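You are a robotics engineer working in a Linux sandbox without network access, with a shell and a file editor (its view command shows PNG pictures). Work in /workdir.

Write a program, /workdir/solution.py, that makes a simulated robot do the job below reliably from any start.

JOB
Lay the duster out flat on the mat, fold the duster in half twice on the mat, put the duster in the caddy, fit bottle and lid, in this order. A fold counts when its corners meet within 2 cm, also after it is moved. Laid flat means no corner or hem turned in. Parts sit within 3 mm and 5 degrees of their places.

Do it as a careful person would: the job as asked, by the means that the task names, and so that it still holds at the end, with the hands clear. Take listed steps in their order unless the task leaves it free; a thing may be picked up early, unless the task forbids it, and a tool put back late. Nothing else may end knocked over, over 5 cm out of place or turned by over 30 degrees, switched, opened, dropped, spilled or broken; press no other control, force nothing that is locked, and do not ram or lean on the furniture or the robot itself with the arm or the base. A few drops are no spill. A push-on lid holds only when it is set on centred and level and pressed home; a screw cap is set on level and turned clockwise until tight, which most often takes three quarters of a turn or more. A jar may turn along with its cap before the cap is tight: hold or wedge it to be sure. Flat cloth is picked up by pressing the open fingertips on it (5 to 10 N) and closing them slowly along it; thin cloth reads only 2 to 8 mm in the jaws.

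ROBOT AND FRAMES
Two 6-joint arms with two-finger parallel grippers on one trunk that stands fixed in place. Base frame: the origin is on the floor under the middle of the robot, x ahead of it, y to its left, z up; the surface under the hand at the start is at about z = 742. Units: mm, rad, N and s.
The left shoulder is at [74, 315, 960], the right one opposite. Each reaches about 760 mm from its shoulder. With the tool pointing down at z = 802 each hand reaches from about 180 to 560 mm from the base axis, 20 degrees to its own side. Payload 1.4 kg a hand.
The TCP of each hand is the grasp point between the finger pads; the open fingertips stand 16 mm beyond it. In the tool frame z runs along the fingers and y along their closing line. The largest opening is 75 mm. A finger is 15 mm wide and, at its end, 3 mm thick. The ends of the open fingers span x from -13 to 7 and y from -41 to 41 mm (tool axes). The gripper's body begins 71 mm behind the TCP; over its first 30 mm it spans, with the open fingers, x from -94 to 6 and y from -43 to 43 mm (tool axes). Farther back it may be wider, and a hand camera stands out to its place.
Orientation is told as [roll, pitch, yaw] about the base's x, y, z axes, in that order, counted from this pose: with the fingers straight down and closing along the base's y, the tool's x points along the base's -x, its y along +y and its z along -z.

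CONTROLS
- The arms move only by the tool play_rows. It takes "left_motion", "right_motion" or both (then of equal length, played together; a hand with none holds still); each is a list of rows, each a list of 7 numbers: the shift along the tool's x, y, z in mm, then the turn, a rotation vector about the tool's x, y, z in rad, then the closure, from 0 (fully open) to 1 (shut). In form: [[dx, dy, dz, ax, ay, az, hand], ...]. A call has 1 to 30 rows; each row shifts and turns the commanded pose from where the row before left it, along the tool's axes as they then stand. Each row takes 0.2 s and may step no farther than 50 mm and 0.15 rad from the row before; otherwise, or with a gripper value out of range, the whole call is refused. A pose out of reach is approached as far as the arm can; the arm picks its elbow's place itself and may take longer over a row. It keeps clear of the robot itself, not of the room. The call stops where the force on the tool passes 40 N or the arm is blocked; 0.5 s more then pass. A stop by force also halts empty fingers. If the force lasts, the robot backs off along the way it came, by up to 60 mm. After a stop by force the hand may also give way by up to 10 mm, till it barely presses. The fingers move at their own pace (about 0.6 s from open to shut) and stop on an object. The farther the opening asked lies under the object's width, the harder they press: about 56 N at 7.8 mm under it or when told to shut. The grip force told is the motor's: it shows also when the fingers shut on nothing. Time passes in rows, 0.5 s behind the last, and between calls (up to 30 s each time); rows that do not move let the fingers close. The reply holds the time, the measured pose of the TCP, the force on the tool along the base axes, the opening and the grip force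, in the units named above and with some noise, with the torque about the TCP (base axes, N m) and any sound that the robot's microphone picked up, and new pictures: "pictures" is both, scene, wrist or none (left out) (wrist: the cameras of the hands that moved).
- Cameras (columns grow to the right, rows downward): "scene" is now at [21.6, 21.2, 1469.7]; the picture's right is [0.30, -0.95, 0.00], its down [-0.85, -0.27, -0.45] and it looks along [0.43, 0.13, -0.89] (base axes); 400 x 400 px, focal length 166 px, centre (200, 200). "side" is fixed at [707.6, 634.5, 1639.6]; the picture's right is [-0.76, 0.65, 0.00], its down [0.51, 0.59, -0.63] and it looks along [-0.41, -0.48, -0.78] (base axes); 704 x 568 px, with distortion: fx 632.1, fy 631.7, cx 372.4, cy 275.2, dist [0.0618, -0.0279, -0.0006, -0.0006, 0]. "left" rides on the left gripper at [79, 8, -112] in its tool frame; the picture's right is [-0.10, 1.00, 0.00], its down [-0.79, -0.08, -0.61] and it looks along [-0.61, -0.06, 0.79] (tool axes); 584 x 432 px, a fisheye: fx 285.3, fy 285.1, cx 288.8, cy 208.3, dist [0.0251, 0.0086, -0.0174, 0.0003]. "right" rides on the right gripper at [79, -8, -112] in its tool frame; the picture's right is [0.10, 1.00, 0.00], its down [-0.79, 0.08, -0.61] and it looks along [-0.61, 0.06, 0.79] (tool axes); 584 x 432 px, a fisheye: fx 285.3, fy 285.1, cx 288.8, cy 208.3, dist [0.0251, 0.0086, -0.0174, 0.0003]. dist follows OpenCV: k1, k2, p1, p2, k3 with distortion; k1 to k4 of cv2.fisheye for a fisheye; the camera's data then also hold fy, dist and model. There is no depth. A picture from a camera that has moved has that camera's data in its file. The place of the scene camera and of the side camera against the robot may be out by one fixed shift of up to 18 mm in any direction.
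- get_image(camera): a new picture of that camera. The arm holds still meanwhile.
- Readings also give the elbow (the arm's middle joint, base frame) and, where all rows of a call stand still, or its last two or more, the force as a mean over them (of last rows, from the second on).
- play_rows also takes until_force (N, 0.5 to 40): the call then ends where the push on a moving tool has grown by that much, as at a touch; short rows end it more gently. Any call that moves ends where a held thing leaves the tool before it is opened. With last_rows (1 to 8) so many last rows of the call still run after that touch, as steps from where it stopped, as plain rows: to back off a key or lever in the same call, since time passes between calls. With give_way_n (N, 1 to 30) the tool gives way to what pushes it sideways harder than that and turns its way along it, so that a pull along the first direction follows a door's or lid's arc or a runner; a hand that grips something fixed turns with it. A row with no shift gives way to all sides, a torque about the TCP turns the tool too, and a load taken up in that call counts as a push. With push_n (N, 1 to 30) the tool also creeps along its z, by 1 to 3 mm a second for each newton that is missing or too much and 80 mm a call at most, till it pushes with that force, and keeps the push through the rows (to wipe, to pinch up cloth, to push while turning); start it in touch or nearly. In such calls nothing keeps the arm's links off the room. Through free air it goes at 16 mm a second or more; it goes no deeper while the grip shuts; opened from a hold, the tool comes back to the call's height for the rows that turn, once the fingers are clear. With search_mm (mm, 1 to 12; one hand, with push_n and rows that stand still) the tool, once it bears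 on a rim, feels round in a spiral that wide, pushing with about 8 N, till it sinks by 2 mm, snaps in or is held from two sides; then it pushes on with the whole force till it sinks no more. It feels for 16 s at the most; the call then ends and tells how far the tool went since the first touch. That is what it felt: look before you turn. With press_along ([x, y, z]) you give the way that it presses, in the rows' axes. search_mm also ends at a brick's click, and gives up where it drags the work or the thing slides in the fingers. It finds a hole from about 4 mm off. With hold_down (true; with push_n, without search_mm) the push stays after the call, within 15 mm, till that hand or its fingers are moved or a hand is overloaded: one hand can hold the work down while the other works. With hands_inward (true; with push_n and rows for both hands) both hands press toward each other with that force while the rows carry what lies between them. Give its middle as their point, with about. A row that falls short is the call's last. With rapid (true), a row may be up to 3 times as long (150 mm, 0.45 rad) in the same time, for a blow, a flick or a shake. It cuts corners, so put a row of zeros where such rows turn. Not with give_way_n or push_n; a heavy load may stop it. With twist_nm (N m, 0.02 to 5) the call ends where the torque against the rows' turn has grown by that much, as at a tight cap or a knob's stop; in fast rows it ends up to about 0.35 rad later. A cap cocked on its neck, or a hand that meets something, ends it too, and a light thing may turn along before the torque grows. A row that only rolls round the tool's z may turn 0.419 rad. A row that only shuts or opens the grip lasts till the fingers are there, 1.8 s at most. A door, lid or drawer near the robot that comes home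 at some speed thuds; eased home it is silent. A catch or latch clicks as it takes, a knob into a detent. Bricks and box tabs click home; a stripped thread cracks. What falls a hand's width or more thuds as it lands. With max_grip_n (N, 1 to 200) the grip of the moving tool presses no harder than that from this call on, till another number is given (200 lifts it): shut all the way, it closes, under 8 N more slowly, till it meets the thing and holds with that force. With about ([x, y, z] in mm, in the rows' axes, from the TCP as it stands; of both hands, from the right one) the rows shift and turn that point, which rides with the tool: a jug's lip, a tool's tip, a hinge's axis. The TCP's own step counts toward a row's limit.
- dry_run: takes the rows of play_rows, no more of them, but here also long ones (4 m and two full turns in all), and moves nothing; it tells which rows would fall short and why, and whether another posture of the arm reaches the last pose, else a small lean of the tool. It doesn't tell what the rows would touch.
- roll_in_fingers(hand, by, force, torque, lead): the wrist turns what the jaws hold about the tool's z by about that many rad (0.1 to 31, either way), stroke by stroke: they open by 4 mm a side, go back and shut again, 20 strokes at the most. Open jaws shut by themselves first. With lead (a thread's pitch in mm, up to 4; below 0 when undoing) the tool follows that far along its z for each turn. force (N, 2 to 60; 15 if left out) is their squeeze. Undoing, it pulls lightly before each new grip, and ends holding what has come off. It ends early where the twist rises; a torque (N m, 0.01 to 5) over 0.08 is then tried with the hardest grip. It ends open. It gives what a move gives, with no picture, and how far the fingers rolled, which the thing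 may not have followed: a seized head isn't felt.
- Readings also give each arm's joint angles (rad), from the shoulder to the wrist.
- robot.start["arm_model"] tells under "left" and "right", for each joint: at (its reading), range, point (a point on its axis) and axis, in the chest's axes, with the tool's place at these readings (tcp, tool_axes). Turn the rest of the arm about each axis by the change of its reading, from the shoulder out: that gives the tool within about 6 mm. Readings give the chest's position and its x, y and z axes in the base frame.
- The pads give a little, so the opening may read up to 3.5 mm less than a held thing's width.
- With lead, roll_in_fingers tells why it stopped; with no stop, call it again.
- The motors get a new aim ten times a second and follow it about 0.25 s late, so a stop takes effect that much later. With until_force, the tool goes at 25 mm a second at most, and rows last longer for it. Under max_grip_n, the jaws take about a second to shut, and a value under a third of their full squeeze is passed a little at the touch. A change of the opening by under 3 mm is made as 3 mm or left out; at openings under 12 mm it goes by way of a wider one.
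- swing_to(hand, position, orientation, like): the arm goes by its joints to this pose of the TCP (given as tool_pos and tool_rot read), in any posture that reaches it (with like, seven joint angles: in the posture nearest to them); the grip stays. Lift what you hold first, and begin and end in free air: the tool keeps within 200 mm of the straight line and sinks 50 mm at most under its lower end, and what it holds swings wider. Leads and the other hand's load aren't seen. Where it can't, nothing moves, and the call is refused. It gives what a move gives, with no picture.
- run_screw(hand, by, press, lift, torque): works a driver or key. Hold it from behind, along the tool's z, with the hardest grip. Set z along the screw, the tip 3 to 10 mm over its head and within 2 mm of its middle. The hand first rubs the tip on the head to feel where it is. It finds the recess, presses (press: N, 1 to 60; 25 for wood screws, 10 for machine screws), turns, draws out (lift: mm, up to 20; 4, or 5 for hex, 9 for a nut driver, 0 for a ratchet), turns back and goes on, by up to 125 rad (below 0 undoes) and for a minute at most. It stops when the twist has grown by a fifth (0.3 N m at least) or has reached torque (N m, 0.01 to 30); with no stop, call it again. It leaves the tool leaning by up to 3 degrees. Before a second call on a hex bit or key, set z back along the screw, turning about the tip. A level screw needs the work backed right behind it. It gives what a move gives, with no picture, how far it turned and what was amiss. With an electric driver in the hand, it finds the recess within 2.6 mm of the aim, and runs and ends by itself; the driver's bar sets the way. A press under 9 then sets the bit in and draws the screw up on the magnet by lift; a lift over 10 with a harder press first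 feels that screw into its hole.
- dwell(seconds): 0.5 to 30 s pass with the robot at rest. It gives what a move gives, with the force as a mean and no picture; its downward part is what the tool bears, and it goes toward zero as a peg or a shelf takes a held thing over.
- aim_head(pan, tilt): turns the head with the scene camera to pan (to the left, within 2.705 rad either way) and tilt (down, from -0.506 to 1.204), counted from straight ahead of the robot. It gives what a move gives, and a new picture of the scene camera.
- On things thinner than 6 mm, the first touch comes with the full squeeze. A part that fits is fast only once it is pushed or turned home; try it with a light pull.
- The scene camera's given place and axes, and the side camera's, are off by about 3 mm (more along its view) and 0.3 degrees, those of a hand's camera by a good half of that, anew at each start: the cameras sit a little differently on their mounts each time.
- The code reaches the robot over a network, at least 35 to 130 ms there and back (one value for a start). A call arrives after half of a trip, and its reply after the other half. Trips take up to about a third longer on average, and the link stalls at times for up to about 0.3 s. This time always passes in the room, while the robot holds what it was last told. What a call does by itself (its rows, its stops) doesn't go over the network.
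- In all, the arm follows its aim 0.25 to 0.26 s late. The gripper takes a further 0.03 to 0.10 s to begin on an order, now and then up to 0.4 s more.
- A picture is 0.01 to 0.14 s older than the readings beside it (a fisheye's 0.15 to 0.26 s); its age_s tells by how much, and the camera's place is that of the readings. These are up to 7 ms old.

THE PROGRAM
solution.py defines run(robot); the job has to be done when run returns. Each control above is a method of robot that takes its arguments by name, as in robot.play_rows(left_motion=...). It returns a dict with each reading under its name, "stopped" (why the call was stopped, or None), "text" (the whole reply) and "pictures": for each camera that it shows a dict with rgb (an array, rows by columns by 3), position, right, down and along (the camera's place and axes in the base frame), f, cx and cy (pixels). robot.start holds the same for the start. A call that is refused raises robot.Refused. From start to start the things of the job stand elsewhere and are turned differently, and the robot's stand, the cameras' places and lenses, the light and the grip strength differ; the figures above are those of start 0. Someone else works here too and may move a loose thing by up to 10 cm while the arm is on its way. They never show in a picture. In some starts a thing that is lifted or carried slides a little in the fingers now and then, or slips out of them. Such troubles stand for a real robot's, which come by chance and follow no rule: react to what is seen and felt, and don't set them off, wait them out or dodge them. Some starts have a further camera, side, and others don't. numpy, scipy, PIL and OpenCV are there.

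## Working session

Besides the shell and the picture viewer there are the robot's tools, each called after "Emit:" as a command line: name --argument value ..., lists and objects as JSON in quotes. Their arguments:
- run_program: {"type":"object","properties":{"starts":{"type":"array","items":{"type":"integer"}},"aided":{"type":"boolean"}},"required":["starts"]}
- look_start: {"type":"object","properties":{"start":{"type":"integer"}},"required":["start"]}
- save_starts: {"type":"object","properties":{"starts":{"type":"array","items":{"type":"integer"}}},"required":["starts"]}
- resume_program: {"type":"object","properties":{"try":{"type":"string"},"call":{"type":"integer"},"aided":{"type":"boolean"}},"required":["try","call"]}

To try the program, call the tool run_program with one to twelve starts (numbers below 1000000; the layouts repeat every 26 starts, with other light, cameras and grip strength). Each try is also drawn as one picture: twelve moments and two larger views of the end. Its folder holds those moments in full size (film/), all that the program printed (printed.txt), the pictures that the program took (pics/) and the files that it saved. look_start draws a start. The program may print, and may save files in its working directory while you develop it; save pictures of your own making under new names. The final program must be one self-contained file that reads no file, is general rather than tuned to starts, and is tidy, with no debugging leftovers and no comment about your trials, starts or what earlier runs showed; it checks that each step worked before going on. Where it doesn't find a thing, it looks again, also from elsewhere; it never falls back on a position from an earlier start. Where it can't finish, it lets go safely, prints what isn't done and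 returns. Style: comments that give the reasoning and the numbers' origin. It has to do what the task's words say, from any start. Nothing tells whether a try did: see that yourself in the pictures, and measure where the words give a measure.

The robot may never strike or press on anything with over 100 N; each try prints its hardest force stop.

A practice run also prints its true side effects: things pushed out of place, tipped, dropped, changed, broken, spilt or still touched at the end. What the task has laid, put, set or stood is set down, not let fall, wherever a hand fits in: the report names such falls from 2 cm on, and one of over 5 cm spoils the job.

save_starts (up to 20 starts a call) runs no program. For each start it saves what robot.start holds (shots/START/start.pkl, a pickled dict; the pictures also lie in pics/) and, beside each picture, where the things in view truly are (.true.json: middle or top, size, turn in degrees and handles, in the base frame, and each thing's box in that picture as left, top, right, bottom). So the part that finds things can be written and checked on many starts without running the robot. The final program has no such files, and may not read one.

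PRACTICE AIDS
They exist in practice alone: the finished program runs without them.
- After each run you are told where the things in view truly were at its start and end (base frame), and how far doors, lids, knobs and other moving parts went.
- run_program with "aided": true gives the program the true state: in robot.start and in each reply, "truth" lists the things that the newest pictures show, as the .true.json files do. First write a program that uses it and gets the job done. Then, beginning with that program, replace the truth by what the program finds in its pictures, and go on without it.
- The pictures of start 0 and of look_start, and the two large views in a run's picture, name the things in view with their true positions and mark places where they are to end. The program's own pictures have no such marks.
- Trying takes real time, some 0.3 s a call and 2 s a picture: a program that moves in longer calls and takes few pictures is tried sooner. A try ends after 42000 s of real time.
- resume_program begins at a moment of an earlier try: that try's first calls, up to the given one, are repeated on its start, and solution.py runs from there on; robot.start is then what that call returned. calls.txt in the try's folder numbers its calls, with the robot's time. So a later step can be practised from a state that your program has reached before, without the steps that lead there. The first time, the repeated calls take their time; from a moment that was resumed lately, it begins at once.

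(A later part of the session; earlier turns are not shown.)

```bash
cd /workdir; sed -n 262,310p src/p08_opening.py; cat src/p07_pinching.py
```

```text
            let_go(rig, SIDE)
            break
        # Held wider than a hem, it lies as two stacked triangles, and their tip is next to both held corners.
        free = min(SIDE, key=lambda hand: getattr(rig.arms[hand].grip.spot, "quality", 0) - (rig.arms[hand].width > 2.9))
        say('diagonal', width, 'free', free) #DEV
        let_go(rig, [free])
        rig.line(({OTHER[free]: rig.arms[OTHER[free]].stance.moved(15 * UP).swung(-0.3 * SIDE[OTHER[free]] * rig.floor.axes[1])}, 10))
    # With one hand left on it, it is trailed out and set down rather than dropped.
    for hand in holding(rig):
        if rig.arms[hand].stance.tips[2] > MAT_Z + 100:
            draw_out(rig, hand)
    set_down(rig)


class Hem:
    """One of the four sides of a duster that lies roughly square, from its outline's farthest points."""

    def __init__(self, duster, tips, index):
        a, b, c, d = np.roll(tips, -index, axis=0)
        self.ends, self.way, self.lack = (a, b), unit(b - a), DUSTER - norm(b - a)
        self.out, self.bulge = -left_of(self.way), duster.bulge(a, b)
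        self.slack = DUSTER - (norm(c - b) + norm(a - d)) / 2   # what the duster lacks behind this hem


def hems_of(duster, mat):
    tips = duster.tips(duster.rectangle(mat.axes[0]))
    return [Hem(duster, tips, index) for index in range(4)]


def iron(rig, hem, outward):
    """Shut fingertips press on both corners of a hem, drag it outward and then pull it taut.

    That draws out ridges and pleats, and makes none of its own, as a pinch would. They then dab
    their way out over the corners, which flattens a tip that curls up.
    Where a corner is out of reach, that hand takes a point of the hem further in."""
    outward, lack = np.clip(rig.floor.room(hem.ends, hem.out) - 16, 0, outward), np.clip(hem.lack, 0, 70)
    # It is also drawn sideways if an end is off the mat, or would be once it is taut.
    rooms = [rig.floor.room(hem.ends, apart) - 12 - lack / 2 for apart in (-hem.way, hem.way)]
    aside = (np.clip(-rooms[0], 0, max(rooms[1], 0)) - np.clip(-rooms[1], 0, max(rooms[0], 0))) * hem.way
    for insets in sorted(product((11, 55, 100), repeat=2), key=sum)[:6]:
        strokes = [Stroke(at(end - inset * apart - 11 * hem.out, MAT_Z + 2),
                          [outward * hem.out + aside + 5 * apart, 6 * hem.out + (14 + lack / 2) * apart], [7.5 * (hem.out + apart)] * 2)
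                   for end, apart, inset in zip(hem.ends, (-hem.way, hem.way), insets)]
        plan = plan_strokes(rig, SIDE, strokes)
        if plan:
            say('IRON', *hem.ends, 'lack', hem.lack, 'bulge', hem.bulge, 'slack', float(hem.slack), 'outward', float(outward), 'aside', aside, 'insets', insets) #DEV
            make_strokes(rig, plan, 4, 0.6)
            return True
    say('IRON', *hem.ends, 'lack', hem.lack, 'cost inf') #DEV


# ----------------------------------------------------------------------------
# Pinching the duster
# ----------------------------------------------------------------------------

PRESS = 6.0         # N; the task says 5 to 10
HELD = 0.9          # empty jaws read 0, one doubled layer about 1.6 mm
# Ways to pinch a corner, closing along one of its hems: how far the jaws' middle is along
# that hem and in from it, and their opening. The next is tried when one gets no hold.
PINCHES = [(25, 15, 42), (30, 17, 46), (39, 16, 44)]
PITCHES = sorted(np.arange(-0.5, 0.81, 0.1), key=abs)


def survey(rig, hands, square, distance=420):
    """Looks at the duster where it should be, and again from elsewhere if part of it is hidden; None if it is not on the mat."""
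    duster, views = None, []
    for _ in range(3):
        views += look_at(rig, hands, spread_over(square, MAT_Z), distance, unlike=views)
        try:
            duster = Duster(views[-len(hands):], rig.mat.centre)
        except Failed:
            square, distance = rig.mat, 480
            continue
        if duster.unseen < 15 or len(hands) == 1:
            break
        square = Square(duster.centre, 0, np.abs(duster.border - duster.centre).max())
    return duster


def stance_at(rig, hand, tips, yaw, pitches=PITCHES):
    """The most upright way to set both fingertips down at this place and yaw, or None.

    Far places need the hand swung forward, which works only when it faces away from its shoulder."""
    for pitch in pitches:
        # A swung hand stands on one edge of its fingers, which should be the one at this place.
        stance = Stance(tips + at(5 * np.clip(pitch / 0.15, -1, 1) * along(yaw), 6 * abs(np.sin(pitch))), yaw, pitch)
        pose = stance.leant(hand, 0)
        if (reaches(hand, *pose, spare=20) and reaches(hand, *stance.moved(25 * UP).leant(hand, 0))
                and rig.room_gap(hand, inverse(hand, *pose)[0]) > 0):
            return stance
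    return None


def stances_at(rig, hand, tips, yaws, pitches=PITCHES):
    """Ways to set both fingertips down at this place at about one of these yaws, as (cost, stance), the best first."""
    found, home = [], bearing(hand, tips)
    wanted = wrap(np.array(yaws) - home)
    for yaw in {*np.clip(wanted[:, None] + (0, 0.2, -0.2, 0.45, -0.45, 0.8, -0.8), -1.8, 1.8).ravel()}:
        stance = stance_at(rig, hand, tips, home + yaw, pitches)
        if stance:
            found.append((2.5 * np.abs(yaw - wanted).min() + 0.8 * abs(stance.pitch), stance))
    return sorted(found, key=lambda f: f[0])


class Grip:
    """A hand's way of pinching the duster by a spot of its outline.

    The hand shifts by `draw` while the jaws shut, so that the finger on the
    side of the duster's body stays put and only the other one gathers cloth."""

    def __init__(self, spot, stance, bite, draw, cost, layers=0):
        self.spot, self.bite, self.cost = spot, bite, cost
        self.draw = float(draw @ left_of(along(stance.yaw)))
        # With one finger on the mat and one on so many layers, the hand is rolled to touch with both.
        self.step = 2.0 * layers * np.sign(self.draw)
        self.stance = Stance(stance.tips + layers * UP, stance.yaw, stance.pitch, np.arcsin(self.step / bite))

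    def shift(self, stance):
        return at(self.draw * left_of(along(stance.yaw)), 0)

    def shut(self):
        return self.stance.moved(self.shift(self.stance))

    def over(self, height):
        """A swung hand comes down along its fingers."""
        return self.stance.moved(at(-max(self.stance.pitch, 0) * max(height - 12, 0) * along(self.stance.yaw), height))

    def approach(self):
        return self.over(75).moved(at(-12 * along(self.stance.yaw), 0))

    def overhang(self, way):
        """How far the spot lies beyond the shut jaws in this direction, as the cloth lay."""
        return float((self.spot.tip - self.shut().tips)[:2] @ way)


def grips_at(rig, hand, spot, offset, closing, bite, drawn=False, cost=0.0, layers=0):
    """Grips at an offset from the spot that close along a direction, the best first."""
    tips = at(spot.tip[:2] + offset, MAT_Z)
    if any(box.distance(tips) < bite / 2 + 8 for box, _ in rig.room.values()):
        return []
    return [Grip(spot, stance, bite, drawn * bite / 2 * closing, cost + more, layers)
            for more, stance in stances_at(rig, hand, tips, heading(closing) + np.array([-0.5, 0.5]) * np.pi)]


def spot_grips(rig, hand, spot, style=0, toward=None):
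    """Grips for a corner or a point of a hem, the best first; `toward` is the way to the other hand.

    The weave bends easily only along the hems, so the jaws close along one: if they can,
    across the way to the other hand, as the ridge in them would else run on as a long pleat."""
    reach, inset, bite = PINCHES[style]
    if not isinstance(spot, Corner):
        return grips_at(rig, hand, spot, -inset * spot.out, left_of(spot.out), bite)
    if spot.angle < 1.1:    # several layers rolled to a point
        return grips_at(rig, hand, spot, -32 * spot.out, left_of(spot.out), 45)
    grips = []
    for way, run, side in zip(spot.ways, spot.runs, (1, -1)):
        offset = (reach + inset * max(1 / np.tan(spot.angle), 0)) * way + side * inset * left_of(way)
        cost = 0.6 * ramp(run, 70, 30) + (0 if toward is None else 2.5 * abs(way @ unit(toward)))
        grips += grips_at(rig, hand, spot, offset, way, bite, drawn=True, cost=cost)
    return sorted(grips, key=lambda grip: grip.cost)


def grips_gap(rig, grips):
    """The least clearance on the way down to these grips and while they shut."""
    return rig.stance_gap(*({hand: stage(grip) for hand, grip in grips.items()}
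                            for stage in (Grip.approach, lambda grip: grip.stance, Grip.shut)))


def holding(rig):
    return [hand for hand, arm in rig.arms.items() if arm.grip and arm.closure == 1 and HELD < arm.width < 24]


def find_again(view, spot):
    """How far from where it was seen before a close look shows the spot; None if the duster is not there."""
    sighting, shifts = Sighting(view, spot.tip, 90), []
    if isinstance(spot, Corner):
        for other in sighting.corners:
            point, miss = meeting((spot.eye, other.eye), (spot.tip, other.tip))
            level = view.on_plane(view.project(other.tip), spot.tip[2])[0]
            # Two looks from much the same side don't tell the height.
            crossed = norm(np.cross(unit(point - spot.eye), unit(point - other.eye))) > 0.35
            tip = point if crossed and miss < 5 and MAT_Z - 4 < point[2] < MAT_Z + 40 else level
            if other.out @ spot.out > 0.6 and norm(tip[:2] - spot.tip[:2]) < 24:
                shifts.append(at(tip - spot.tip, 0))
    elif not spot.raised:
        steps = np.arange(-20.0, 21.0)
        cells = sighting.cell(spot.tip[:2] + np.outer(steps, spot.out))
        cloth = sighting.cloth[cells]
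        edges = np.flatnonzero(cloth[:-1] & ~cloth[1:] & ~sighting.blind[cells][1:])
        shifts = [at(steps[edge] * spot.out, 0) for edge in edges]
    if shifts:
        return min(shifts, key=norm)
    inner, outer = (sighting.cell(spot.tip[:2] + np.outer(reach, spot.out)) for reach in ((-14, -32), (22, 45)))
    return np.zeros(3) if (sighting.cloth | sighting.hidden)[inner].any() and not sighting.cloth[outer].all() else None


def pinch(rig, grips, force=PRESS, lift=30):
    """Pinches up the duster with {hand: grip}, and tells which hands got hold of it.

    Someone may have moved it while the arm was on its way, so each hand looks again from close by."""
    for hand, grip in grips.items():
        rig.arms[hand].closure, rig.arms[hand].grip = 1 - grip.bite / OPENING, grip
    rig.swing({hand: grip.approach() for hand, grip in grips.items()}, still=3)
    shifts = {hand: find_again(rig.look(hand), grip.spot) if grip.spot else np.zeros(3) for hand, grip in grips.items()}
    if any(shift is None for shift in shifts.values()):
        raise Failed("the duster is no longer where it was")

    def over(height):
        return {hand: grip.over(height).moved(shifts[hand]) for hand, grip in grips.items()}

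    rig.line((over(40), 25), (over(12), 14), still=1)
    rig.settle(grips, tries=1)
    rig.line((over(2), 10))
    rig.press(grips, force)
    dev_pinch(rig, grips, shifts) #DEV
    rig.rub({hand: grip.shift(grip.stance) for hand, grip in grips.items()}, dict.fromkeys(grips, 0.0), force, 6, still=2)
    rig.line((rig.shifted(grips, 10 * UP), 8), (rig.shifted(grips, lift * UP), 15))
    say('lifted', [rig.arms[h].width for h in grips]) #DEV
    missed = [hand for hand in grips if hand not in holding(rig)]
    if missed:  # a mere wisp of cloth must not be dragged off
        rig.grip(dict.fromkeys(missed, 30))
    return [hand for hand in grips if hand not in missed]


def take_hold(rig, grips):
    """Pinches; a hand that misses tries the other ways of pinching its spot."""
    pinch(rig, grips)
    for hand, grip in grips.items():
        for style in range(1, len(PINCHES)):
            if hand in holding(rig):
                break
            # Like the first in yaw, as the way on was planned with that.
            choices = [g for g in spot_grips(rig, hand, grip.spot, style) if grips_gap(rig, {hand: g}) > 0]
            if choices:
                pinch(rig, {hand: min(choices, key=lambda g: g.cost + abs(wrap(g.stance.yaw - grip.stance.yaw)))})
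    return holding(rig)


def let_go(rig, hands, wider=22):
    """Opens on the mat as the pinch closed, and further, which smooths its ridge out again; then rises."""
    arms = {hand: rig.arms[hand] for hand in hands}
    widths = {hand: min(arm.grip.bite + wider, OPENING) for hand, arm in arms.items()}
    rig.press(hands, 2.5)
    rig.rub({hand: -arm.grip.shift(arm.stance) * widths[hand] / arm.grip.bite for hand, arm in arms.items()}, widths, 2.5, 7)
    rise(rig, hands)


def rise(rig, hands):
    for hand in hands:
        rig.arms[hand].grip = None
    rig.line((rig.shifted(hands, 20 * UP), 10), (rig.shifted(hands, 100 * UP), 40))


class Stroke:
    """A shut fingertip's way on the duster: it presses at `start`, drags by each of `legs`, and hops on by each of `dabs`."""

    def __init__(self, start, legs, dabs=()):
        self.start, self.legs, self.dabs = start, legs, dabs

    def stages(self, stance):
        high = [stance.moved(height * UP) for height in (60, 12)]
        return high + [stance.moved(at(shift, 0)) for shift in np.cumsum([(0, 0), *self.legs, *self.dabs], axis=0)]


def plan_strokes(rig, hands, strokes):
    """Which of these hands makes which stroke, as {hand: (stance, stroke)}; None if they can't."""
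    best = np.inf, None
    for order in permutations(hands, len(strokes)):
        tasks = dict(zip(order, strokes))
        found = [stances_at(rig, hand, stroke.start, bearing(hand, stroke.start) + np.array([0, 1.3, -1.3]))[:4]
                 for hand, stroke in tasks.items()]
        for choice in product(*found):
            starts = rig.kept_apart({hand: stance for hand, (_, stance) in zip(order, choice)})
            cost = sum(cost + norm(starts[hand].pointing() - stance.pointing()) for hand, (cost, stance) in zip(order, choice))
            steps = [dict(zip(order, stage)) for stage in zip(*(tasks[hand].stages(starts[hand]) for hand in order))]
            if cost < best[0] and rig.stance_gap(*steps) > -3:
                best = cost, {hand: (starts[hand], tasks[hand]) for hand in order}
    return best[1]


def make_strokes(rig, plan, force, friction, exact=False):
    stages = [dict(zip(plan, stage)) for stage in zip(*(stroke.stages(stance) for stance, stroke in plan.values()))]
    for hand in plan:
        rig.arms[hand].closure = 1.0
    rig.swing(stages[0])
    rig.line((stages[1], 20), still=1)
    rig.settle(plan, tries=1)
    rig.line((stages[2], 10))
    rig.press(plan, force)
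    say('pressed', *[x for hand in plan for x in (hand, 'err', rig.arms[hand].tips() - plan[hand][1].start, 'F', rig.arms[hand].force)]) #DEV
    rig.slide([dict(zip(plan, shifts)) for shifts in zip(*(stroke.legs for _, stroke in plan.values()))], force, friction, exact)
    for shifts in zip(*(stroke.dabs for _, stroke in plan.values())):
        ends = {hand: rig.arms[hand].stance.moved(at(shift, 0)) for hand, shift in zip(plan, shifts)}
        rig.line((rig.shifted(plan, 8 * UP), 5), ({hand: end.moved(7 * UP) for hand, end in ends.items()}, 7), (ends, 8))
        rig.press(plan, force, still=0)
    rise(rig, plan)


class TwoHands:
    """Both hands on the duster, to be moved and turned as one."""

    MOST = 1.8      # a hand's yaw from its bearing

    def __init__(self, stances):
        self.stances = stances
        left, right = stances["left"].tips, stances["right"].tips
        self.width, self.middle, self.line = norm(left - right), (left + right)[:2] / 2, heading(left - right)

    def yaw(self, hand, place, twist):
        """The hand's yaw, counted from its bearing, when it has turned along with the duster."""
        stance = self.stances[hand]
        home = bearing(hand, stance.tips)
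        return wrap(stance.yaw - home) + twist + home - bearing(hand, place)

    def over(self, middle, height, twist, width):
        places = {hand: middle + side * along(self.line + twist) * width / 2 for hand, side in SIDE.items()}
        return {hand: Stance(at(place, MAT_Z + height), bearing(hand, place) + np.clip(self.yaw(hand, place, twist), -self.MOST, self.MOST))
                for hand, place in places.items()}


def set_down(rig):
    """Lowers whatever the hands still hold of the duster, well inside the mat's edges, and lets go."""
    hands = holding(rig)
    if hands:
        middle = np.mean([rig.arms[hand].stance.tips for hand in hands], axis=0)
        shift = at(rig.floor.nearest(middle, 130) - middle[:2], 0)
        # From over the caddy it must first clear the rim, hanging at full length.
        up = max(1020 - middle[2], 0) * UP if rig.floor.outside(middle) > 20 else 0 * UP
        rig.line((rig.shifted(hands, up), 30), (rig.shifted(hands, up + shift), 30),
                 ({hand: s.raised_to(MAT_Z + 8) for hand, s in rig.shifted(hands, shift).items()}, 20))
        let_go(rig, hands, 0)


def retreat(rig):
    """After a knock or a failed step: lets go, and gets both hands up and away."""
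    for attempt in range(4):
        try:
            if attempt < 2:
                set_down(rig)
            rig.grip(dict.fromkeys(SIDE, 55), still=2, max_grip_n=200)
            for arm in rig.arms.values():
                arm.grip = None
            low = [hand for hand, arm in rig.arms.items() if arm.stance.tips[2] < 850]
            if low and (attempt % 2 or rig.arms_gap({}) > -5):
                rig.follow([{hand: backed(rig.arms[hand].goal, distance) for hand in low} for distance in (25, 70)])
            park(rig, SIDE)
            return
        except Failed as failure:
            print("while backing off:", failure)
            say('FAILED retreat', failure) #DEV
```

```bash
cd /workdir; cat src/p10_parts_work.py
```

```text
# ----------------------------------------------------------------------------
# Handling the bottle and the lid. A part's pose is that of the middle of its foot.
# ----------------------------------------------------------------------------

class Hold:
    """How a part sits in the jaws, from its pose and the tool's at one moment."""

    def __init__(self, tool, part):
        self.offset, self.axes = tool[1].T @ (part[0] - tool[0]), tool[1].T @ part[1]

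    def part(self, tool):
        return tool[0] + tool[1] @ self.offset, tool[1] @ self.axes

    def tool(self, p, rot):
        return p - rot @ self.axes.T @ self.offset, rot @ self.axes.T


class Bottle:
    name = "bottle"
    grip_height, width, squeeze = 68.0, 32.0, 25.0     # by its body; gently, as it may be thin plastic
    radius, step = 16.0, 0.15                          # round, so any turn will do
    rim, hover, tilt, shy, dip, press = WELL_Z, 35.0, 0.24, 4.0, 5.0, 6.0

    @staticmethod
    def find(view, mat):
        return find_bottle(view)

    @staticmethod
    def find_near(view, pose):
        return find_bottle(view)

    @staticmethod
    def boxes(p, rot):
        axis = rot[:, 2]
        return {"bottle": (Square(p + 52 * axis, heading(axis), (20 + 34 * norm(axis[:2]), 20)), p[2] + 18 + 88 * axis[2])}

    @staticmethod
    def seat(caddy):
        return at(well_of(caddy), FLOOR_Z), turn(caddy.yaw * UP)

    @staticmethod
    def leads(caddy):
        """The side of the foot that goes in first: toward the caddy, which leans the hand back."""
        return [-caddy.axes[0]]

    @staticmethod
    def in_hand(view, pose):
        """It may have slid in the jaws, or swung about the line that they close along."""
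        (p, rot), side = pose, view.tool[1][:, 1]
        ahead, match = np.cross(side, UP), BottleMatch(view, view.cyan(), p + 40 * rot[:, 2])

        def moved(x):
            swing = turn(x[3] * side)
            return view.tool[0] + swing @ (p - view.tool[0]) + x[0] * ahead + x[1] * side + x[2] * UP, swing @ rot

        x, value = climb(lambda x: match(moved(x)[0], moved(x)[1][:, 2]) - 0.002 * norm(x * (0, 0, 1, 60)),
                         np.zeros(4), (1.5, 1.5, 1.5, 0.02))
        say('in hand', x * (1, 1, 1, 57), value) #DEV
        return moved(x) if value > 0.45 else pose

    @staticmethod
    def caddy_under(view, pose, caddy):
        """The caddy as the picture shows it past the bottle; so bottle and well are measured alike."""
        hidden = view.covered.astype(np.uint8)
        for hull, _ in bottle_bands(view, pose[0], pose[1][:, 2]):
            cv2.fillConvexPoly(hidden, np.round(hull).astype(np.int32), 1)
        view.covered = cv2.dilate(hidden, np.ones((9, 9))) > 0
        lines = CaddyMatch(view)
        first = max((np.r_[caddy.centre + (a, b), caddy.yaw] for a in range(-8, 9) for b in range(-8, 9)), key=lines)
        place, value = climb(lambda xy: lines(np.r_[xy, caddy.yaw]), first[:2], (0.5, 0.5), 3)
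        say('well', place - caddy.centre, value) #DEV
        if value < 0.12:    # a third of what its rims give
            raise Failed("the caddy is no longer where it was")
        return Square(place, caddy.yaw, RIM_HALF)

    @staticmethod
    def is_home(view, caddy):
        """The well hides its foot, so its shoulder tells: over the well, and not as high as if it stood on the rim."""
        foot = Bottle.seat(caddy)[0]
        match = BottleMatch(view, view.cyan(), foot + 60 * UP)
        low, high = (climb(lambda xy: match(at(foot[:2] + xy, z)) - 0.01 * norm(xy), (0, 0), (3, 3), 3)
                     for z in (FLOOR_Z, WELL_Z))
        say('home', *low, *high) #DEV
        return low[1] > max(0.3, high[1]) and norm(low[0]) < 10


class Lid:
    name = "lid"
    grip_height, width, squeeze = PLATE + KNOB, 33.0, 200.0     # by the disc of its knob
    radius, step = 140.0, np.pi / 2
    rim, hover, tilt, shy, dip, press = RIM_Z, 65.0, 0.055, 8.0, 2.0, 18.0
    find = staticmethod(find_lid)

    @staticmethod
    def find_near(view, pose):
        return lid_near(view, pose, (20, 20, 2, 0.01, 0.01, 0.3))

    @staticmethod
    def boxes(p, rot):
        top = p[2] + 140 * norm(rot[:2, 2])
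        return {"lid": (Square(p, heading(rot[:, 0]), LID_HALF), top + PLATE + 2), "knob": (Square(p, 0, 17), p[2] + 42)}

    @staticmethod
    def seat(caddy):
        return at(caddy.centre, RIM_Z - LIP), turn(caddy.yaw * UP)

    @staticmethod
    def leads(caddy):
        """The corner that goes in first is at the well's side, so the lid comes down clear of the bottle."""
        return [unit(caddy.axes[0] + side * caddy.axes[1]) for side in (1, -1)]

    @staticmethod
    def in_hand(view, pose):
        lid = lid_near(view, pose, (4, 4, 3, 0.05, 0.05, 0.05)) or pose
        say('in hand', lid[0] - pose[0], 57 * turn_vector(lid[1] @ pose[1].T)) #DEV
        return lid

    @staticmethod
    def caddy_under(view, pose, caddy):
        return caddy    # the lid hides it

    @staticmethod
    def is_home(view, caddy):
        """A lip that rests on the rim lifts the lid by 8 mm, or tilts it by 2.4 degrees and lifts it by 4."""
        foot = Lid.seat(caddy)[0]
        lid = lid_near(view, Lid.seat(caddy), (20, 20, 6, 0.04, 0.04, 0.3))
        say('home', *((lid[0] - foot, 57 * lid[1][:2, 2]) if lid else ())) #DEV
        return lid is not None and norm((lid[0] - foot)[:2]) < 20 and abs(lid[0][2] - foot[2]) < 3.5 and norm(lid[1][:2, 2]) < 0.02


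def search(rig, name, finder, places):
    """Looks at one place after another, each with the nearer hand, until the finder finds the thing."""
    views = []
    for place in places:
        hand = "left" if place.centre[1] > 0 else "right"
        park(rig, [OTHER[hand]])
        try:
            views += look_at(rig, [hand], spread_over(place, 770), 220 + 1.2 * place.half.max(), unlike=views[-2:])
        except Knocked:
            raise
        except Failed:
            continue
        found = finder(views[-1], place)
        if found is not None:
            return found
    raise Failed("the %s was not found" % name)


def table_places(rig, side):
    """Regions that cover the table within reach, those on one side of the mat first."""
    beside = [(-10, 370), (150, 330), (60, 500), (-80, 300)]
    places = [(x, side * y) for x, y in beside] + [(0, 100), (0, -100)] + [(x, -side * y) for x, y in beside]
    return [Square(rig.mat.place(place), rig.mat.yaw, 160) for place in places]


def note_caddy(rig, caddy):
    rig.caddy = caddy
    rig.room["caddy"] = Square(caddy.centre, caddy.yaw, RIM_HALF + 3), RIM_Z + 2
    rig.room["well"] = Square(well_of(caddy), caddy.yaw, 21), WELL_Z + 2


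def locate_caddy(rig):
    """First where it was last seen, then anywhere on the table."""
    known = rig.caddy
    places = [Square(known.centre, 0, 130)] * 2 if known else []
    note_caddy(rig, search(rig, "caddy", lambda view, place: find_caddy(view, place, known), places + table_places(rig, -1)))


def locate(rig, part):
    """The part's pose: first where it was last seen or let go of, then anywhere on the table."""
    last = rig.room.get(part.name)
    places = [Square(last[0].centre, 0, part.radius + more) for more in (50, 130)] if last else []
    side = 1 if last is None or last[0].centre[1] > 0 else -1
    p, rot = search(rig, part.name, lambda view, _: part.find(view, rig.mat), places + table_places(rig, side))
    if stands(p, rot):
        p[2] = MAT_Z if rig.mat.outside(p) < 0 else TABLE_Z
    rig.room.update(part.boxes(p, rot))
    return p, rot


def stands(p, rot):
    return p[2] < MAT_Z + 6 and rot[2, 2] > 0.99


def take_stock(rig):
    """Finds the things round the mat, so that hands and duster keep off them."""
    locate(rig, Lid)
    bottle = rig.mat.local(locate(rig, Bottle)[0])
    locate_caddy(rig)
    del rig.room["things"]
    mat = rig.mat
    rig.room.update(leaflet_boxes(mat, max(MAT_HALF, bottle[0] + 16)))
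    # The lid may lie partly on the mat, and the duster could sweep the bottle over.
    left = np.clip(min(mat.local(rig.room["lid"][0].corners())[:, 1].min() - 8, bottle[1] - 45), DUSTER / 2, MAT_HALF)
    rig.floor = Square(mat.place((0, (left - MAT_HALF) / 2)), mat.yaw, (MAT_HALF, (left + MAT_HALF) / 2))


class Transfer:
    """One hand's way of taking a part from one pose to another; `grasp` is None if there is none."""

    def __init__(self, rig, hand, part, source, target):
        self.rig, self.hand, self.part, self.source = rig, hand, part, source
        self.own = {name: rig.room.pop(name) for name in part.boxes(*source) if name in rig.room}
        self.height = self.clear_height(source[0], target[0])
        self.grasp, self.target = self.plan(target)
        rig.room.update(self.own)
        self.hold = None

    def clear_height(self, a, b):
        """It is carried low, but over whatever stands in its way."""
        way = np.linspace(a, b, 40)
        tops = [top for name, (box, top) in self.rig.room.items()
                if "leaflet" not in name and box.distance(way).min() < self.part.radius + 15]
        return max([MAT_Z] + tops) + 18 + 0.06 * self.part.radius

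    def grasps(self):
        """Poses of the tool at the part, those with the least forward swing first."""
        p, rot = self.source
        axis = rot[:, 2]
        point = p + self.part.grip_height * axis
        if axis[2] < 0.5:   # a bottle on its side; the fingertips stay clear of the table
            return [(point + 4 * UP, facing(heading(axis) + back, pitch))
                    for pitch in sorted(np.arange(-0.8, 0.81, 0.1), key=abs) for back in (0, np.pi)]
        lean, home = turn(np.cross(UP, axis)), bearing(self.hand, p)
        return [(point, lean @ facing(home + yaw, pitch))
                for pitch in np.arange(0, 1.3, 0.05) for yaw in sorted(np.arange(-0.9, 0.91, 0.15), key=abs)]

    def workable(self, pose, rise):
        return all(reaches(self.hand, *other, spare=22) for other in (pose, (pose[0] + rise * UP, pose[1]), backed(pose, 80))) \
            and self.rig.room_gap(self.hand, inverse(self.hand, *pose)[0]) > 0

    def plan(self, target):
        """The first grasp with which the hand can also set the part at the target, turned in one of the ways it fits."""
        def twist(pose):
            return abs(wrap(heading(pose[1][:, 1]) - np.pi / 2 - bearing(self.hand, pose[0])))

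        rise = max(self.height, self.part.rim + 35) - target[0][2]
        for grasp in self.grasps():
            if self.workable(grasp, max(self.height - self.source[0][2], 20)):
                hold = Hold(grasp, self.source)
                angles = np.arange(0, 6.28, self.part.step) if target[1][2, 2] > 0.5 else [0]
                ends = [hold.tool(target[0], turn(angle * UP) @ target[1]) for angle in angles]
                for end in sorted(ends, key=twist):
                    if (twist(end) < 0.9 or self.source[1][2, 2] < 0.5) and self.workable(end, rise):
                        return grasp, hold.part(end)
        return None, None

    def carry(self, *legs, still=0):
        """Each leg is the part's place and axes, the mm to a row, and maybe a force that it bears with."""
        arm = self.rig.arms[self.hand]
        (p, rot), commands = self.hold.part(arm.goal), []
        for to_p, to_rot, step, *force in legs:
            spin = turn_vector(to_rot @ rot.T)
            count = int(np.ceil(max(norm(to_p - p) / step, norm(spin) / np.clip(step / 100, 0.03, 0.1), 1)))
            for share in np.arange(1, count + 1) / count:
                pose = self.hold.tool(p + share * (to_p - p), turn(share * spin) @ rot)
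                commands.append((arm.pushing(pose, sum(force, np.zeros(3)), self.hold.offset), arm.closure))
            p, rot = to_p, to_rot
        try:
            self.rig.play({self.hand: commands}, still)
        finally:
            lost = arm.width < self.part.width - 12
            if lost:
                self.rig.room.update(self.part.boxes(at(self.hold.part(arm.pose())[0], MAT_Z), np.eye(3)))
                self.hold = None
        if lost:
            raise Failed("the %s slipped out of the jaws" % self.part.name)

    def pick(self, unmoved):
        """Someone may have moved the part while the arm was on its way, so the hand looks again from close by.

        Should that look show nothing, it goes on only if two looks from afar have found the part `unmoved`."""
        rig, hand, part, arm = self.rig, self.hand, self.part, self.rig.arms[self.hand]
        park(rig, [OTHER[hand]])
        arm.closure, arm.grip = 0.0, None
        rig.swing({hand: backed(self.grasp, 80)}, still=3)
        seen = part.find_near(rig.look(hand), self.source) or (self.source if unmoved else None)
        if seen is None or norm((seen[0] - self.source[0])[:2]) > 20 or seen[1][:, 2] @ self.source[1][:, 2] < 0.95:
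            raise Failed("the %s is no longer where it was" % part.name)
        shift = at(seen[0] - self.source[0], 0)
        grasp, self.source = (self.grasp[0] + shift, self.grasp[1]), (self.source[0] + shift, seen[1])
        rig.follow([{hand: backed(grasp, distance)} for distance in (60, 40, 22, 10, 0)], still=1)
        rig.settle([hand], within=1.0, tries=2)
        rig.grip({hand: part.width + 10})
        rig.grip({hand: 0}, still=1, max_grip_n=part.squeeze)
        say('picked', part.name, hand, shift, arm.width, 'pitch', float(np.arccos(-grasp[1][2, 2]))) #DEV
        if abs(arm.width - part.width) > 10:
            self.release()
            raise Failed("the jaws missed the %s" % part.name)
        self.hold = Hold(arm.pose(), self.source)
        for name in self.own:
            del rig.room[name]

    def bring(self, p, rot, low):
        """Up, across and down to this height over a place; there a picture shows how the part now sits in the jaws."""
        here, axes = self.hold.part(self.rig.arms[self.hand].goal)
        height = max(self.clear_height(here, p), here[2] + 15 * (self.source[0][2] > MAT_Z + 6), low)
        self.carry((at(here, height), axes, 18), (at(p, height), rot, 35), (at(p, low), rot, 18), still=2)
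        view = self.rig.look(self.hand, learn=False)
        self.hold = Hold(view.tool, self.part.in_hand(view, self.hold.part(view.tool)))
        return view

    def release(self):
        rig, hand = self.rig, self.hand
        rig.grip({hand: self.part.width + 8}, still=1, max_grip_n=200)
        self.hold = None
        rig.grip({hand: self.part.width + 28})
        rig.follow([{hand: backed(rig.arms[hand].goal, distance)} for distance in (10, 25, 50, 80)], still=2)

    def set_down(self, p, rot):
        self.bring(p, rot, p[2] + 18)
        self.carry((p + 8 * UP, rot, 6), still=1)
        self.rig.settle([self.hand], tries=1)
        self.carry((p - 4 * UP, rot, 3), still=1)    # the soft arm takes up the 4 mm
        self.rig.room.update(self.part.boxes(p, rot))
        self.release()

    def fit(self):
        """Fits the part, and tells whether it sits in its place.

        The arm is good to 3 mm and the gap is about 1 mm. So the part goes in tilted and short of
        its place, slides 8 mm (about 1 N on the soft wrist) against the wall at its low side, and is righted."""
        rig, hand, part, arm = self.rig, self.hand, self.part, self.rig.arms[self.hand]
        rot = self.target[1]
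        for attempt in range(3):
            view = self.bring(part.seat(rig.caddy)[0], rot, part.rim + part.hover)
            note_caddy(rig, part.caddy_under(view, self.hold.part(view.tool), rig.caddy))
            p, leads = part.seat(rig.caddy)[0], part.leads(rig.caddy)
            lead = at(leads[attempt % len(leads)], 0)
            tilted, mouth = turn(part.tilt * np.cross(UP, lead)) @ rot, at(p, part.rim)
            short, low = mouth - part.shy * lead, -part.dip * UP
            self.carry((short + 14 * UP, tilted, 15), still=1)
            rig.settle([hand], within=1.0, tries=2)
            say('over', self.hold.part(arm.pose())[0] - short) #DEV
            self.carry((short + low, tilted, 3), still=1) #DEV
            say('dipped', self.hold.part(arm.pose())[0] - short) #DEV
            self.carry((short + low, tilted, 3), (mouth + 8 * lead + low - UP, tilted, 2),
                       (mouth + 6 * lead + low - 4 * UP, rot, 2), (mouth - 18 * UP, rot, 3), still=2)
            say('eased', self.hold.part(arm.pose())[0] - mouth, arm.force) #DEV
            if self.hold.part(arm.pose())[0][2] > part.rim - 5:
                dev_part(rig, hand, part) #DEV
                continue
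            self.carry((p, rot, 6), (p, rot, 6, -part.press / 2 * UP), (p, rot, 6, -part.press * UP), still=2)
            say('pressed', self.hold.part(arm.pose())[0] - p, arm.force, arm.width) #DEV
            self.carry((p, rot, 6), still=1)
            dev_part(rig, hand, part) #DEV
            # The light caddy may have given way a little.
            note_caddy(rig, Square(rig.caddy.centre + (self.hold.part(arm.pose())[0] - p)[:2], rig.caddy.yaw, RIM_HALF))
            rig.room.update(part.boxes(*part.seat(rig.caddy)))
            self.release()
            return part.is_home(rig.look(hand), rig.caddy) or is_fitted(rig, part)
        self.set_down(*self.source)
        return False


def is_fitted(rig, part):
    views = look_at(rig, ["right"], spread_over(Square(part.seat(rig.caddy)[0], 0, part.radius + 20), 800), 300)
    return part.is_home(views[0], rig.caddy)


def staging(rig, part, pose):
    """A hand's way of standing the part on the mat, at a place from which the right one can fit it.

    A fallen bottle can be stood up only if its cap points toward the robot; else it is first laid down that way."""
    seat = part.seat(rig.caddy)
    places = [rig.floor.nearest((x, y), min(part.radius, LID_HALF) + 15) for x in range(300, 601, 50) for y in range(-100, 151, 50)]
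    others = [box for name, (box, _) in rig.room.items() if name not in part.boxes(*pose)]
    places = [place for place in sorted({tuple(np.round(p)) for p in places}, key=lambda p: norm(np.subtract(p, (380, 0))))[:12]
              if min(box.distance(place) for box in others) > part.radius + 10]
    for place, hand in product(places, SIDE):
        transfer = Transfer(rig, hand, part, pose, (at(place, MAT_Z), seat[1]))
        if transfer.grasp is not None and Transfer(rig, "right", part, transfer.target, seat).grasp is not None:
            return transfer
    for off, hand in product((0, 0.7, -0.7, 1.3, -1.3, 1.8, -1.8), SIDE) if pose[1][2, 2] < 0.5 else []:
        place = rig.floor.nearest((400, 60 * SIDE[hand]), 90)
        transfer = Transfer(rig, hand, part, pose, lying(place, bearing(hand, place) + np.pi + off))
        if transfer.grasp is not None:
            return transfer
    raise Failed("the %s is out of reach" % part.name)


def fit_part(rig, part):
    """Only the left hand reaches the part and only the right one the caddy, so it goes by way of the mat."""
    before = np.full(3, np.inf)
    for _ in range(14):
        transfer = None
        try:
            pose = locate(rig, part)
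            unmoved, before = norm(pose[0] - before) < 5, pose[0]
            if stands(*pose) and Transfer(rig, "right", part, pose, part.seat(rig.caddy)).grasp is not None:
                locate_caddy(rig)
                transfer = Transfer(rig, "right", part, pose, part.seat(rig.caddy))
            if transfer is None or transfer.grasp is None:
                transfer = staging(rig, part, pose)
                transfer.pick(unmoved)
                transfer.set_down(*transfer.target)
            else:
                transfer.pick(unmoved)
                if transfer.fit():
                    return
        except Failed as failure:
            print("while fitting the %s: %s" % (part.name, failure))
            say('FAILED', failure) #DEV
            if transfer is not None and transfer.hold is not None:
                put_back(transfer)
            retreat(rig)
    raise Failed("the %s is not fitted" % part.name)


def put_back(transfer):
    try:
        transfer.set_down(*transfer.source)
    except Failed as failure:
        print("while putting the %s back: %s" % (transfer.part.name, failure))
```

```bash
cd /workdir; cat src/p06_cloth_sight.py; grep -h "flat?" runs/050_start8[0-3]/dev.txt | head -30
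```

```text
# ----------------------------------------------------------------------------
# Seeing the duster
# ----------------------------------------------------------------------------

DUSTER = 295.0          # its side, as it measures when flat
CLOTH_Z = MAT_Z + 2     # where its hems lie


def borders(mask, origin):
    """The outer border of each part of a map: anticlockwise, a point to each mm."""
    contours, _ = cv2.findContours(mask.astype(np.uint8), cv2.RETR_EXTERNAL, cv2.CHAIN_APPROX_NONE)
    for contour in sorted(contours, key=cv2.contourArea, reverse=True):
        if cv2.contourArea(contour) < 300:
            break
        points = ndimage.gaussian_filter1d(contour[:, 0, ::-1] + origin, 1.0, axis=0, mode="wrap")
        if np.sum(cross2(points, np.roll(points, -1, axis=0))) < 0:
            points = points[::-1]
        points = np.vstack([points, points[:1]])
        way = np.r_[0, np.cumsum(np.linalg.norm(np.diff(points, axis=0), axis=1))]
        yield np.c_[tuple(np.interp(np.arange(0, way[-1]), way, points[:, k]) for k in (0, 1))]


class Spot:
    """A point of the duster's outline, the way out of the cloth there, and where it was seen from.

    A `raised` one, such as a fold's edge, is placed only roughly by a single picture."""

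    def __init__(self, tip, out, eye=None, raised=False):
        self.tip, self.out, self.eye, self.raised = at(tip, CLOTH_Z), out, eye, raised


class Corner(Spot):
    """A point that juts out of the duster's outline."""

    def __init__(self, border, index, eye):
        steps, ways, feet, self.runs, self.hems = np.arange(1, 200), [], [], [], []
        for side in (1, -1):
            edge = border[(index + side * steps) % len(border)]
            foot, way = edge[4:24].mean(0), unit(edge[14:24].mean(0) - edge[4:14].mean(0))
            straight = (np.abs(cross2(way, edge - foot)) < 2 + 0.08 * steps) & ((edge - foot) @ way > 0.9 * steps - 20)
            self.runs.append(int(np.argmin(np.r_[straight, False])))
            self.hems.append(edge)
            ways.append(way)
            feet.append(foot)
        self.ways = ways    # along its two hems; the cloth is on the first one's left and the second one's right
        self.angle = float(np.arccos(np.clip(ways[0] @ ways[1], -1, 1)))
        super().__init__(border[index], unit([ways[0][1] - ways[1][1], ways[1][0] - ways[0][0]] - ways[0] - ways[1]), eye)
        self.apex = feet[0] + ways[0] * cross2(feet[1] - feet[0], ways[1]) / max(cross2(ways[0], ways[1]), 0.1)
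        self.blunt = norm(self.apex - border[index])
        self.creases = 0.0

    def hem_spot(self, hem, distance):
        edge = self.hems[hem]
        way = unit(edge[distance + 20] - edge[distance - 20])
        return Spot(edge[distance], left_of(way) * (1 if hem else -1), self.eye)

    def rate(self):
        """0 to 1: how much it looks like a true corner that lies free.

        Those are square, sharp, smooth, and their hems run straight for a while.
        A fold that meets a hem looks much the same, but shows a crease or a round tip."""
        square = 0.25 + 0.75 * min(ramp(self.angle, 2.3, 1.75), 0.5 + 0.5 * ramp(self.angle, 0.8, 1.25))
        sharp = 0.3 + 0.7 * ramp(self.blunt * np.sin(self.angle / 2), 5.5, 2.5)
        free = 0.25 + 0.45 * ramp(min(self.runs), 20, 60) + 0.3 * ramp(max(self.runs), 40, 130)
        self.quality = square * sharp * free * (0.45 + 0.55 * ramp(self.creases, 0.05, 0.02))


class Sighting:
    """The duster in one picture, as a map of the mat's plane with 1 mm to a cell."""

    def __init__(self, view, centre, half):
        cells = np.arange(-half, half + 1.0)
        grid = np.stack(np.meshgrid(centre[0] + cells, centre[1] + cells, [CLOTH_Z], indexing="ij"), -1)[:, :, 0]
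        uv = view.project(grid).reshape(len(cells), len(cells), 2).astype(np.float32)

        def mapped(image):
            return cv2.remap(image.astype(np.float32), uv, None, cv2.INTER_LINEAR)

        self.origin, inside = grid[0, 0, :2], view.inside(uv)
        self.cloth = inside & (mapped(view.yellowness()) > 0.11)
        self.hidden = ~inside | (mapped(view.covered & ~view.yellow() & ~view.blue()) > 0.5)
        self.hidden &= ndimage.binary_dilation(ndimage.binary_erosion(self.hidden, iterations=3), iterations=4)
        self.blind = ndimage.binary_dilation(self.hidden, iterations=4)
        self.cloth = ndimage.binary_fill_holes(self.cloth)
        shade = cv2.GaussianBlur(np.log(mapped(view.smooth[..., :2].sum(2)) + 10), (0, 0), 1.5)
        slope = np.hypot(*np.gradient(shade))
        within = ndimage.binary_erosion(self.cloth, iterations=6)
        self.corners = []
        for border in borders(self.cloth, self.origin):
            ahead, behind = np.roll(border, -14, axis=0) - border, border - np.roll(border, 14, axis=0)
            bend = np.arctan2(cross2(behind, ahead), np.sum(behind * ahead, axis=1))
            for index in np.flatnonzero((bend > 0.5) & (bend == ndimage.maximum_filter1d(bend, 25, mode="wrap"))):
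                if self.blind[self.cell(border[(index + np.arange(-10, 11)) % len(border)])].any():
                    continue
                corner = Corner(border, index, view.p)
                near = within & (np.linalg.norm(grid - corner.tip, axis=2) < 42)
                corner.creases = float(np.percentile(slope[near], 95)) if near.any() else 1.0
                corner.rate()
                self.corners.append(corner)

    def cell(self, points):
        index = np.clip(np.round(np.asarray(points)[..., :2] - self.origin).astype(int), 0, len(self.cloth) - 1)
        return index[..., 0], index[..., 1]


def meeting(eyes, points):
    """Where the rays from the eyes through the points pass nearest to each other, and by how much they miss."""
    across = [np.eye(3) - np.outer(*[unit(p - eye)] * 2) for eye, p in zip(eyes, points)]
    spot = np.linalg.solve(sum(across) + 1e-9 * np.eye(3), sum(a @ eye for a, eye in zip(across, eyes)))
    return spot, 2 * max(norm(a @ (spot - eye)) for a, eye in zip(across, eyes))


class Duster:
    """What one or two pictures tell of the duster: outline, area and corners."""

    def __init__(self, views, centre, half=MAT_HALF + 90):
        sightings = [Sighting(view, centre, half) for view in views]
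        # A raised part hides some mat behind it, but another piece for each camera.
        mask = np.any([s.cloth for s in sightings], axis=0) & np.all([s.cloth | s.blind for s in sightings], axis=0)
        parts = blobs(mask, 2500)
        if not parts:
            raise Failed("the duster was not found")
        first, last, self.eye = sightings[0], sightings[-1], views[0].p
        self.border = next(borders(parts[0], first.origin))
        self.spread = parts[0].sum() / DUSTER**2
        self.centre = np.argwhere(parts[0]).mean(0) + first.origin
        self.unseen = int(np.sum(first.blind[first.cell(self.border)] & last.blind[last.cell(self.border)]))
        self.corners, left_over = [], sorted(last.corners if last is not first else [], key=lambda c: -c.quality)
        for corner in sorted(first.corners, key=lambda c: -c.quality):
            for twin in left_over:
                spot, miss = meeting((corner.eye, twin.eye), (corner.tip, twin.tip))
                if miss < 6 and MAT_Z - 10 < spot[2] < MAT_Z + 50 and corner.out @ twin.out > 0.7:
                    left_over.remove(twin)
                    corner.tip, corner.out = spot, unit(corner.out + twin.out)
                    # What stands off the mat mostly has other layers under it.
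                    corner.quality = (corner.quality + twin.quality) / 2 * (0.5 + 0.5 * ramp(spot[2], 775, 752))
                    break
            else:
                corner.quality *= 0.9 if last is first or last.blind[last.cell(corner.tip)] else 0.4
            self.corners.append(corner)
        for corner in left_over:
            corner.quality *= 0.9 if first.blind[first.cell(corner.tip)] else 0.4
        self.corners = [c for c in self.corners + left_over
                        if np.linalg.norm(self.border - c.tip[:2], axis=1).min() < 22]
        self.corners.sort(key=lambda c: -c.quality)

    def rectangle(self, way):
        """The rectangle that its outline follows best, with its first axis nearest to this direction."""
        centre, size, angle = cv2.minAreaRect(self.border.astype(np.float32))
        turns = int(np.round(wrap(heading(way) - np.radians(angle)) / (np.pi / 2)))
        first = np.r_[centre, np.radians(angle) + turns * np.pi / 2, np.roll(size, turns) / 2]
        x = least_squares(lambda x: Square(x[:2], x[2], x[3:]).outside(self.border), first,
                          loss="soft_l1", f_scale=2, x_scale=[1, 1, 0.01, 1, 1]).x
        return Square(x[:2], x[2], x[3:])

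    def tips(self, box):
        """The points of its outline that reach farthest toward the corners of this rectangle."""
        return np.array([self.border[np.argmax(self.border @ way)] for way in Square((0, 0), box.yaw, 1).corners()])

    def quad(self, box):
        """Where its sides meet near the corners of this rectangle; a tip that curls up doesn't count."""
        local, corners = box.local(self.border), []
        for signs in Square((0, 0), 0, 1).corners():
            inside, rows, offsets = box.half - local * signs, [], []
            for axis in (0, 1):
                edge = inside[(inside[:, 1 - axis] > 20) & (inside[:, 1 - axis] < 75) & (inside[:, axis] < 18)]
                slope, offset = np.polyfit(edge[:, 1 - axis], edge[:, axis], 1) if len(edge) > 20 else (0, 0)
                # Hems wave, so only half of the slope is trusted to go on.
                rows.append(np.roll((1, -slope / 2), axis))
                offsets.append(offset + slope / 2 * 47)
            corners.append(box.place(signs * (box.half - np.linalg.solve(rows, offsets))))
        return np.array(corners)

    def bulge(self, a, b):
        """How far the outline strays from the straight line between two of its points."""
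        i, j = sorted(int(np.argmin(np.linalg.norm(self.border - p[:2], axis=1))) for p in (a, b))
        arcs = self.border[i:j + 1], np.vstack([self.border[j:], self.border[:i + 1]])
        return min(float(np.abs(cross2(unit((b - a)[:2]), arc - a[:2])).max()) for arc in arcs)
[19 45s] flat? lack [227.3 128.3 207.  110.4] bulge [10.  14.7  5.7 28.7] out -76.76 yaw -0.46
[19 45s] flat? lack [227.3 128.3 207.  110.4] bulge [10.  14.7  5.7 28.7] out -76.76 yaw -0.46
[19 45s] flat? lack [227.3 128.3 207.  110.4] bulge [10.  14.7  5.7 28.7] out -76.76 yaw -0.46
[76 171s] flat? lack [ 1.4  6.7 91.  34.7] bulge [10.2  8.8 20.7 17.8] out 22.72 yaw -0.09
[76 171s] flat? lack [ 1.4  6.7 91.  34.7] bulge [10.2  8.8 20.7 17.8] out 22.72 yaw -0.09
[90 200s] flat? lack [ 2.9  6.  83.2  4.8] bulge [10.  10.  36.7  7.2] out 28.75 yaw -0.17
[90 200s] flat? lack [ 2.9  6.  83.2  4.8] bulge [10.  10.  36.7  7.2] out 28.75 yaw -0.17
[105 246s] flat? lack [16.   9.6 34.7  4.4] bulge [ 6.6 14.7 37.9  5.7] out 35.84 yaw -0.24
[105 246s] flat? lack [16.   9.6 34.7  4.4] bulge [ 6.6 14.7 37.9  5.7] out 35.84 yaw -0.24
[119 274s] flat? lack [ 7.5  2.9 14.1 17.3] bulge [4.6 2.4 6.5 4.8] out -17.21 yaw -0.17
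[119 274s] flat? lack [ 7.5  2.9 14.1 17.3] bulge [4.6 2.4 6.5 4.8] out -17.21 yaw -0.17
[133 301s] flat? lack [9.7 9.3 7.3 6.3] bulge [4.4 3.9 4.  3.3] out -12.30 yaw -0.10
[133 301s] flat? lack [9.7 9.3 7.3 6.3] bulge [4.4 3.9 4.  3.3] out -12.30 yaw -0.10
[147 328s] flat? lack [5.1 3.  6.  7. ] bulge [3.6 2.9 3.7 3.8] out -22.31 yaw -0.13
[147 328s] flat? lack [5.1 3.  6.  7. ] bulge [3.6 2.9 3.7 3.8] out -22.31 yaw -0.13
[223 468s] flat? lack [131.1 149.9 121.4 161.1] bulge [4.8 4.8 8.5 4.4] out -7.16 yaw -0.13
[223 468s] flat? lack [131.1 149.9 121.4 161.1] bulge [4.8 4.8 8.5 4.4] out -7.16 yaw -0.13
[223 468s] flat? lack [131.1 149.9 121.4 161.1] bulge [4.8 4.8 8.5 4.4] out -7.16 yaw -0.13
[260 549s] flat? lack [ 66.9 244.9  79.5 235.9] bulge [31.3  3.7 28.2  4.6] out -110.09 yaw -0.69
[260 549s] flat? lack [ 66.9 244.9  79.5 235.9] bulge [31.3  3.7 28.2  4.6] out -110.09 yaw -0.69
[260 549s] flat? lack [ 66.9 244.9  79.5 235.9] bulge [31.3  3.7 28.2  4.6] out -110.09 yaw -0.69
[296 635s] flat? lack [ 27.8  33.2 232.9  61.3] bulge [16.9 23.   7.6 19.2] out -46.29 yaw -0.56
[296 635s] flat? lack [ 27.8  33.2 232.9  61.3] bulge [16.9 23.   7.6 19.2] out -46.29 yaw -0.56
[296 635s] flat? lack [ 27.8  33.2 232.9  61.3] bulge [16.9 23.   7.6 19.2] out -46.29 yaw -0.56
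[317 686s] flat? lack [24.3 29.2 24.6 19.2] bulge [15.1 11.7  8.9  9.8] out -10.09 yaw -0.00
[317 686s] flat? lack [24.3 29.2 24.6 19.2] bulge [15.1 11.7  8.9  9.8] out -10.09 yaw -0.00
[331 714s] flat? lack [15.  35.7  6.5  4.5] bulge [8.9 9.8 9.1 2.4] out -3.41 yaw 0.08
[331 714s] flat? lack [15.  35.7  6.5  4.5] bulge [8.9 9.8 9.1 2.4] out -3.41 yaw 0.08
[345 738s] flat? lack [0.8 6.4 8.5 4.6] bulge [4.1 4.3 1.6 1.7] out -0.60 yaw 0.05
[345 738s] flat? lack [0.8 6.4 8.5 4.6] bulge [4.1 4.3 1.6 1.7] out -0.60 yaw 0.05
```

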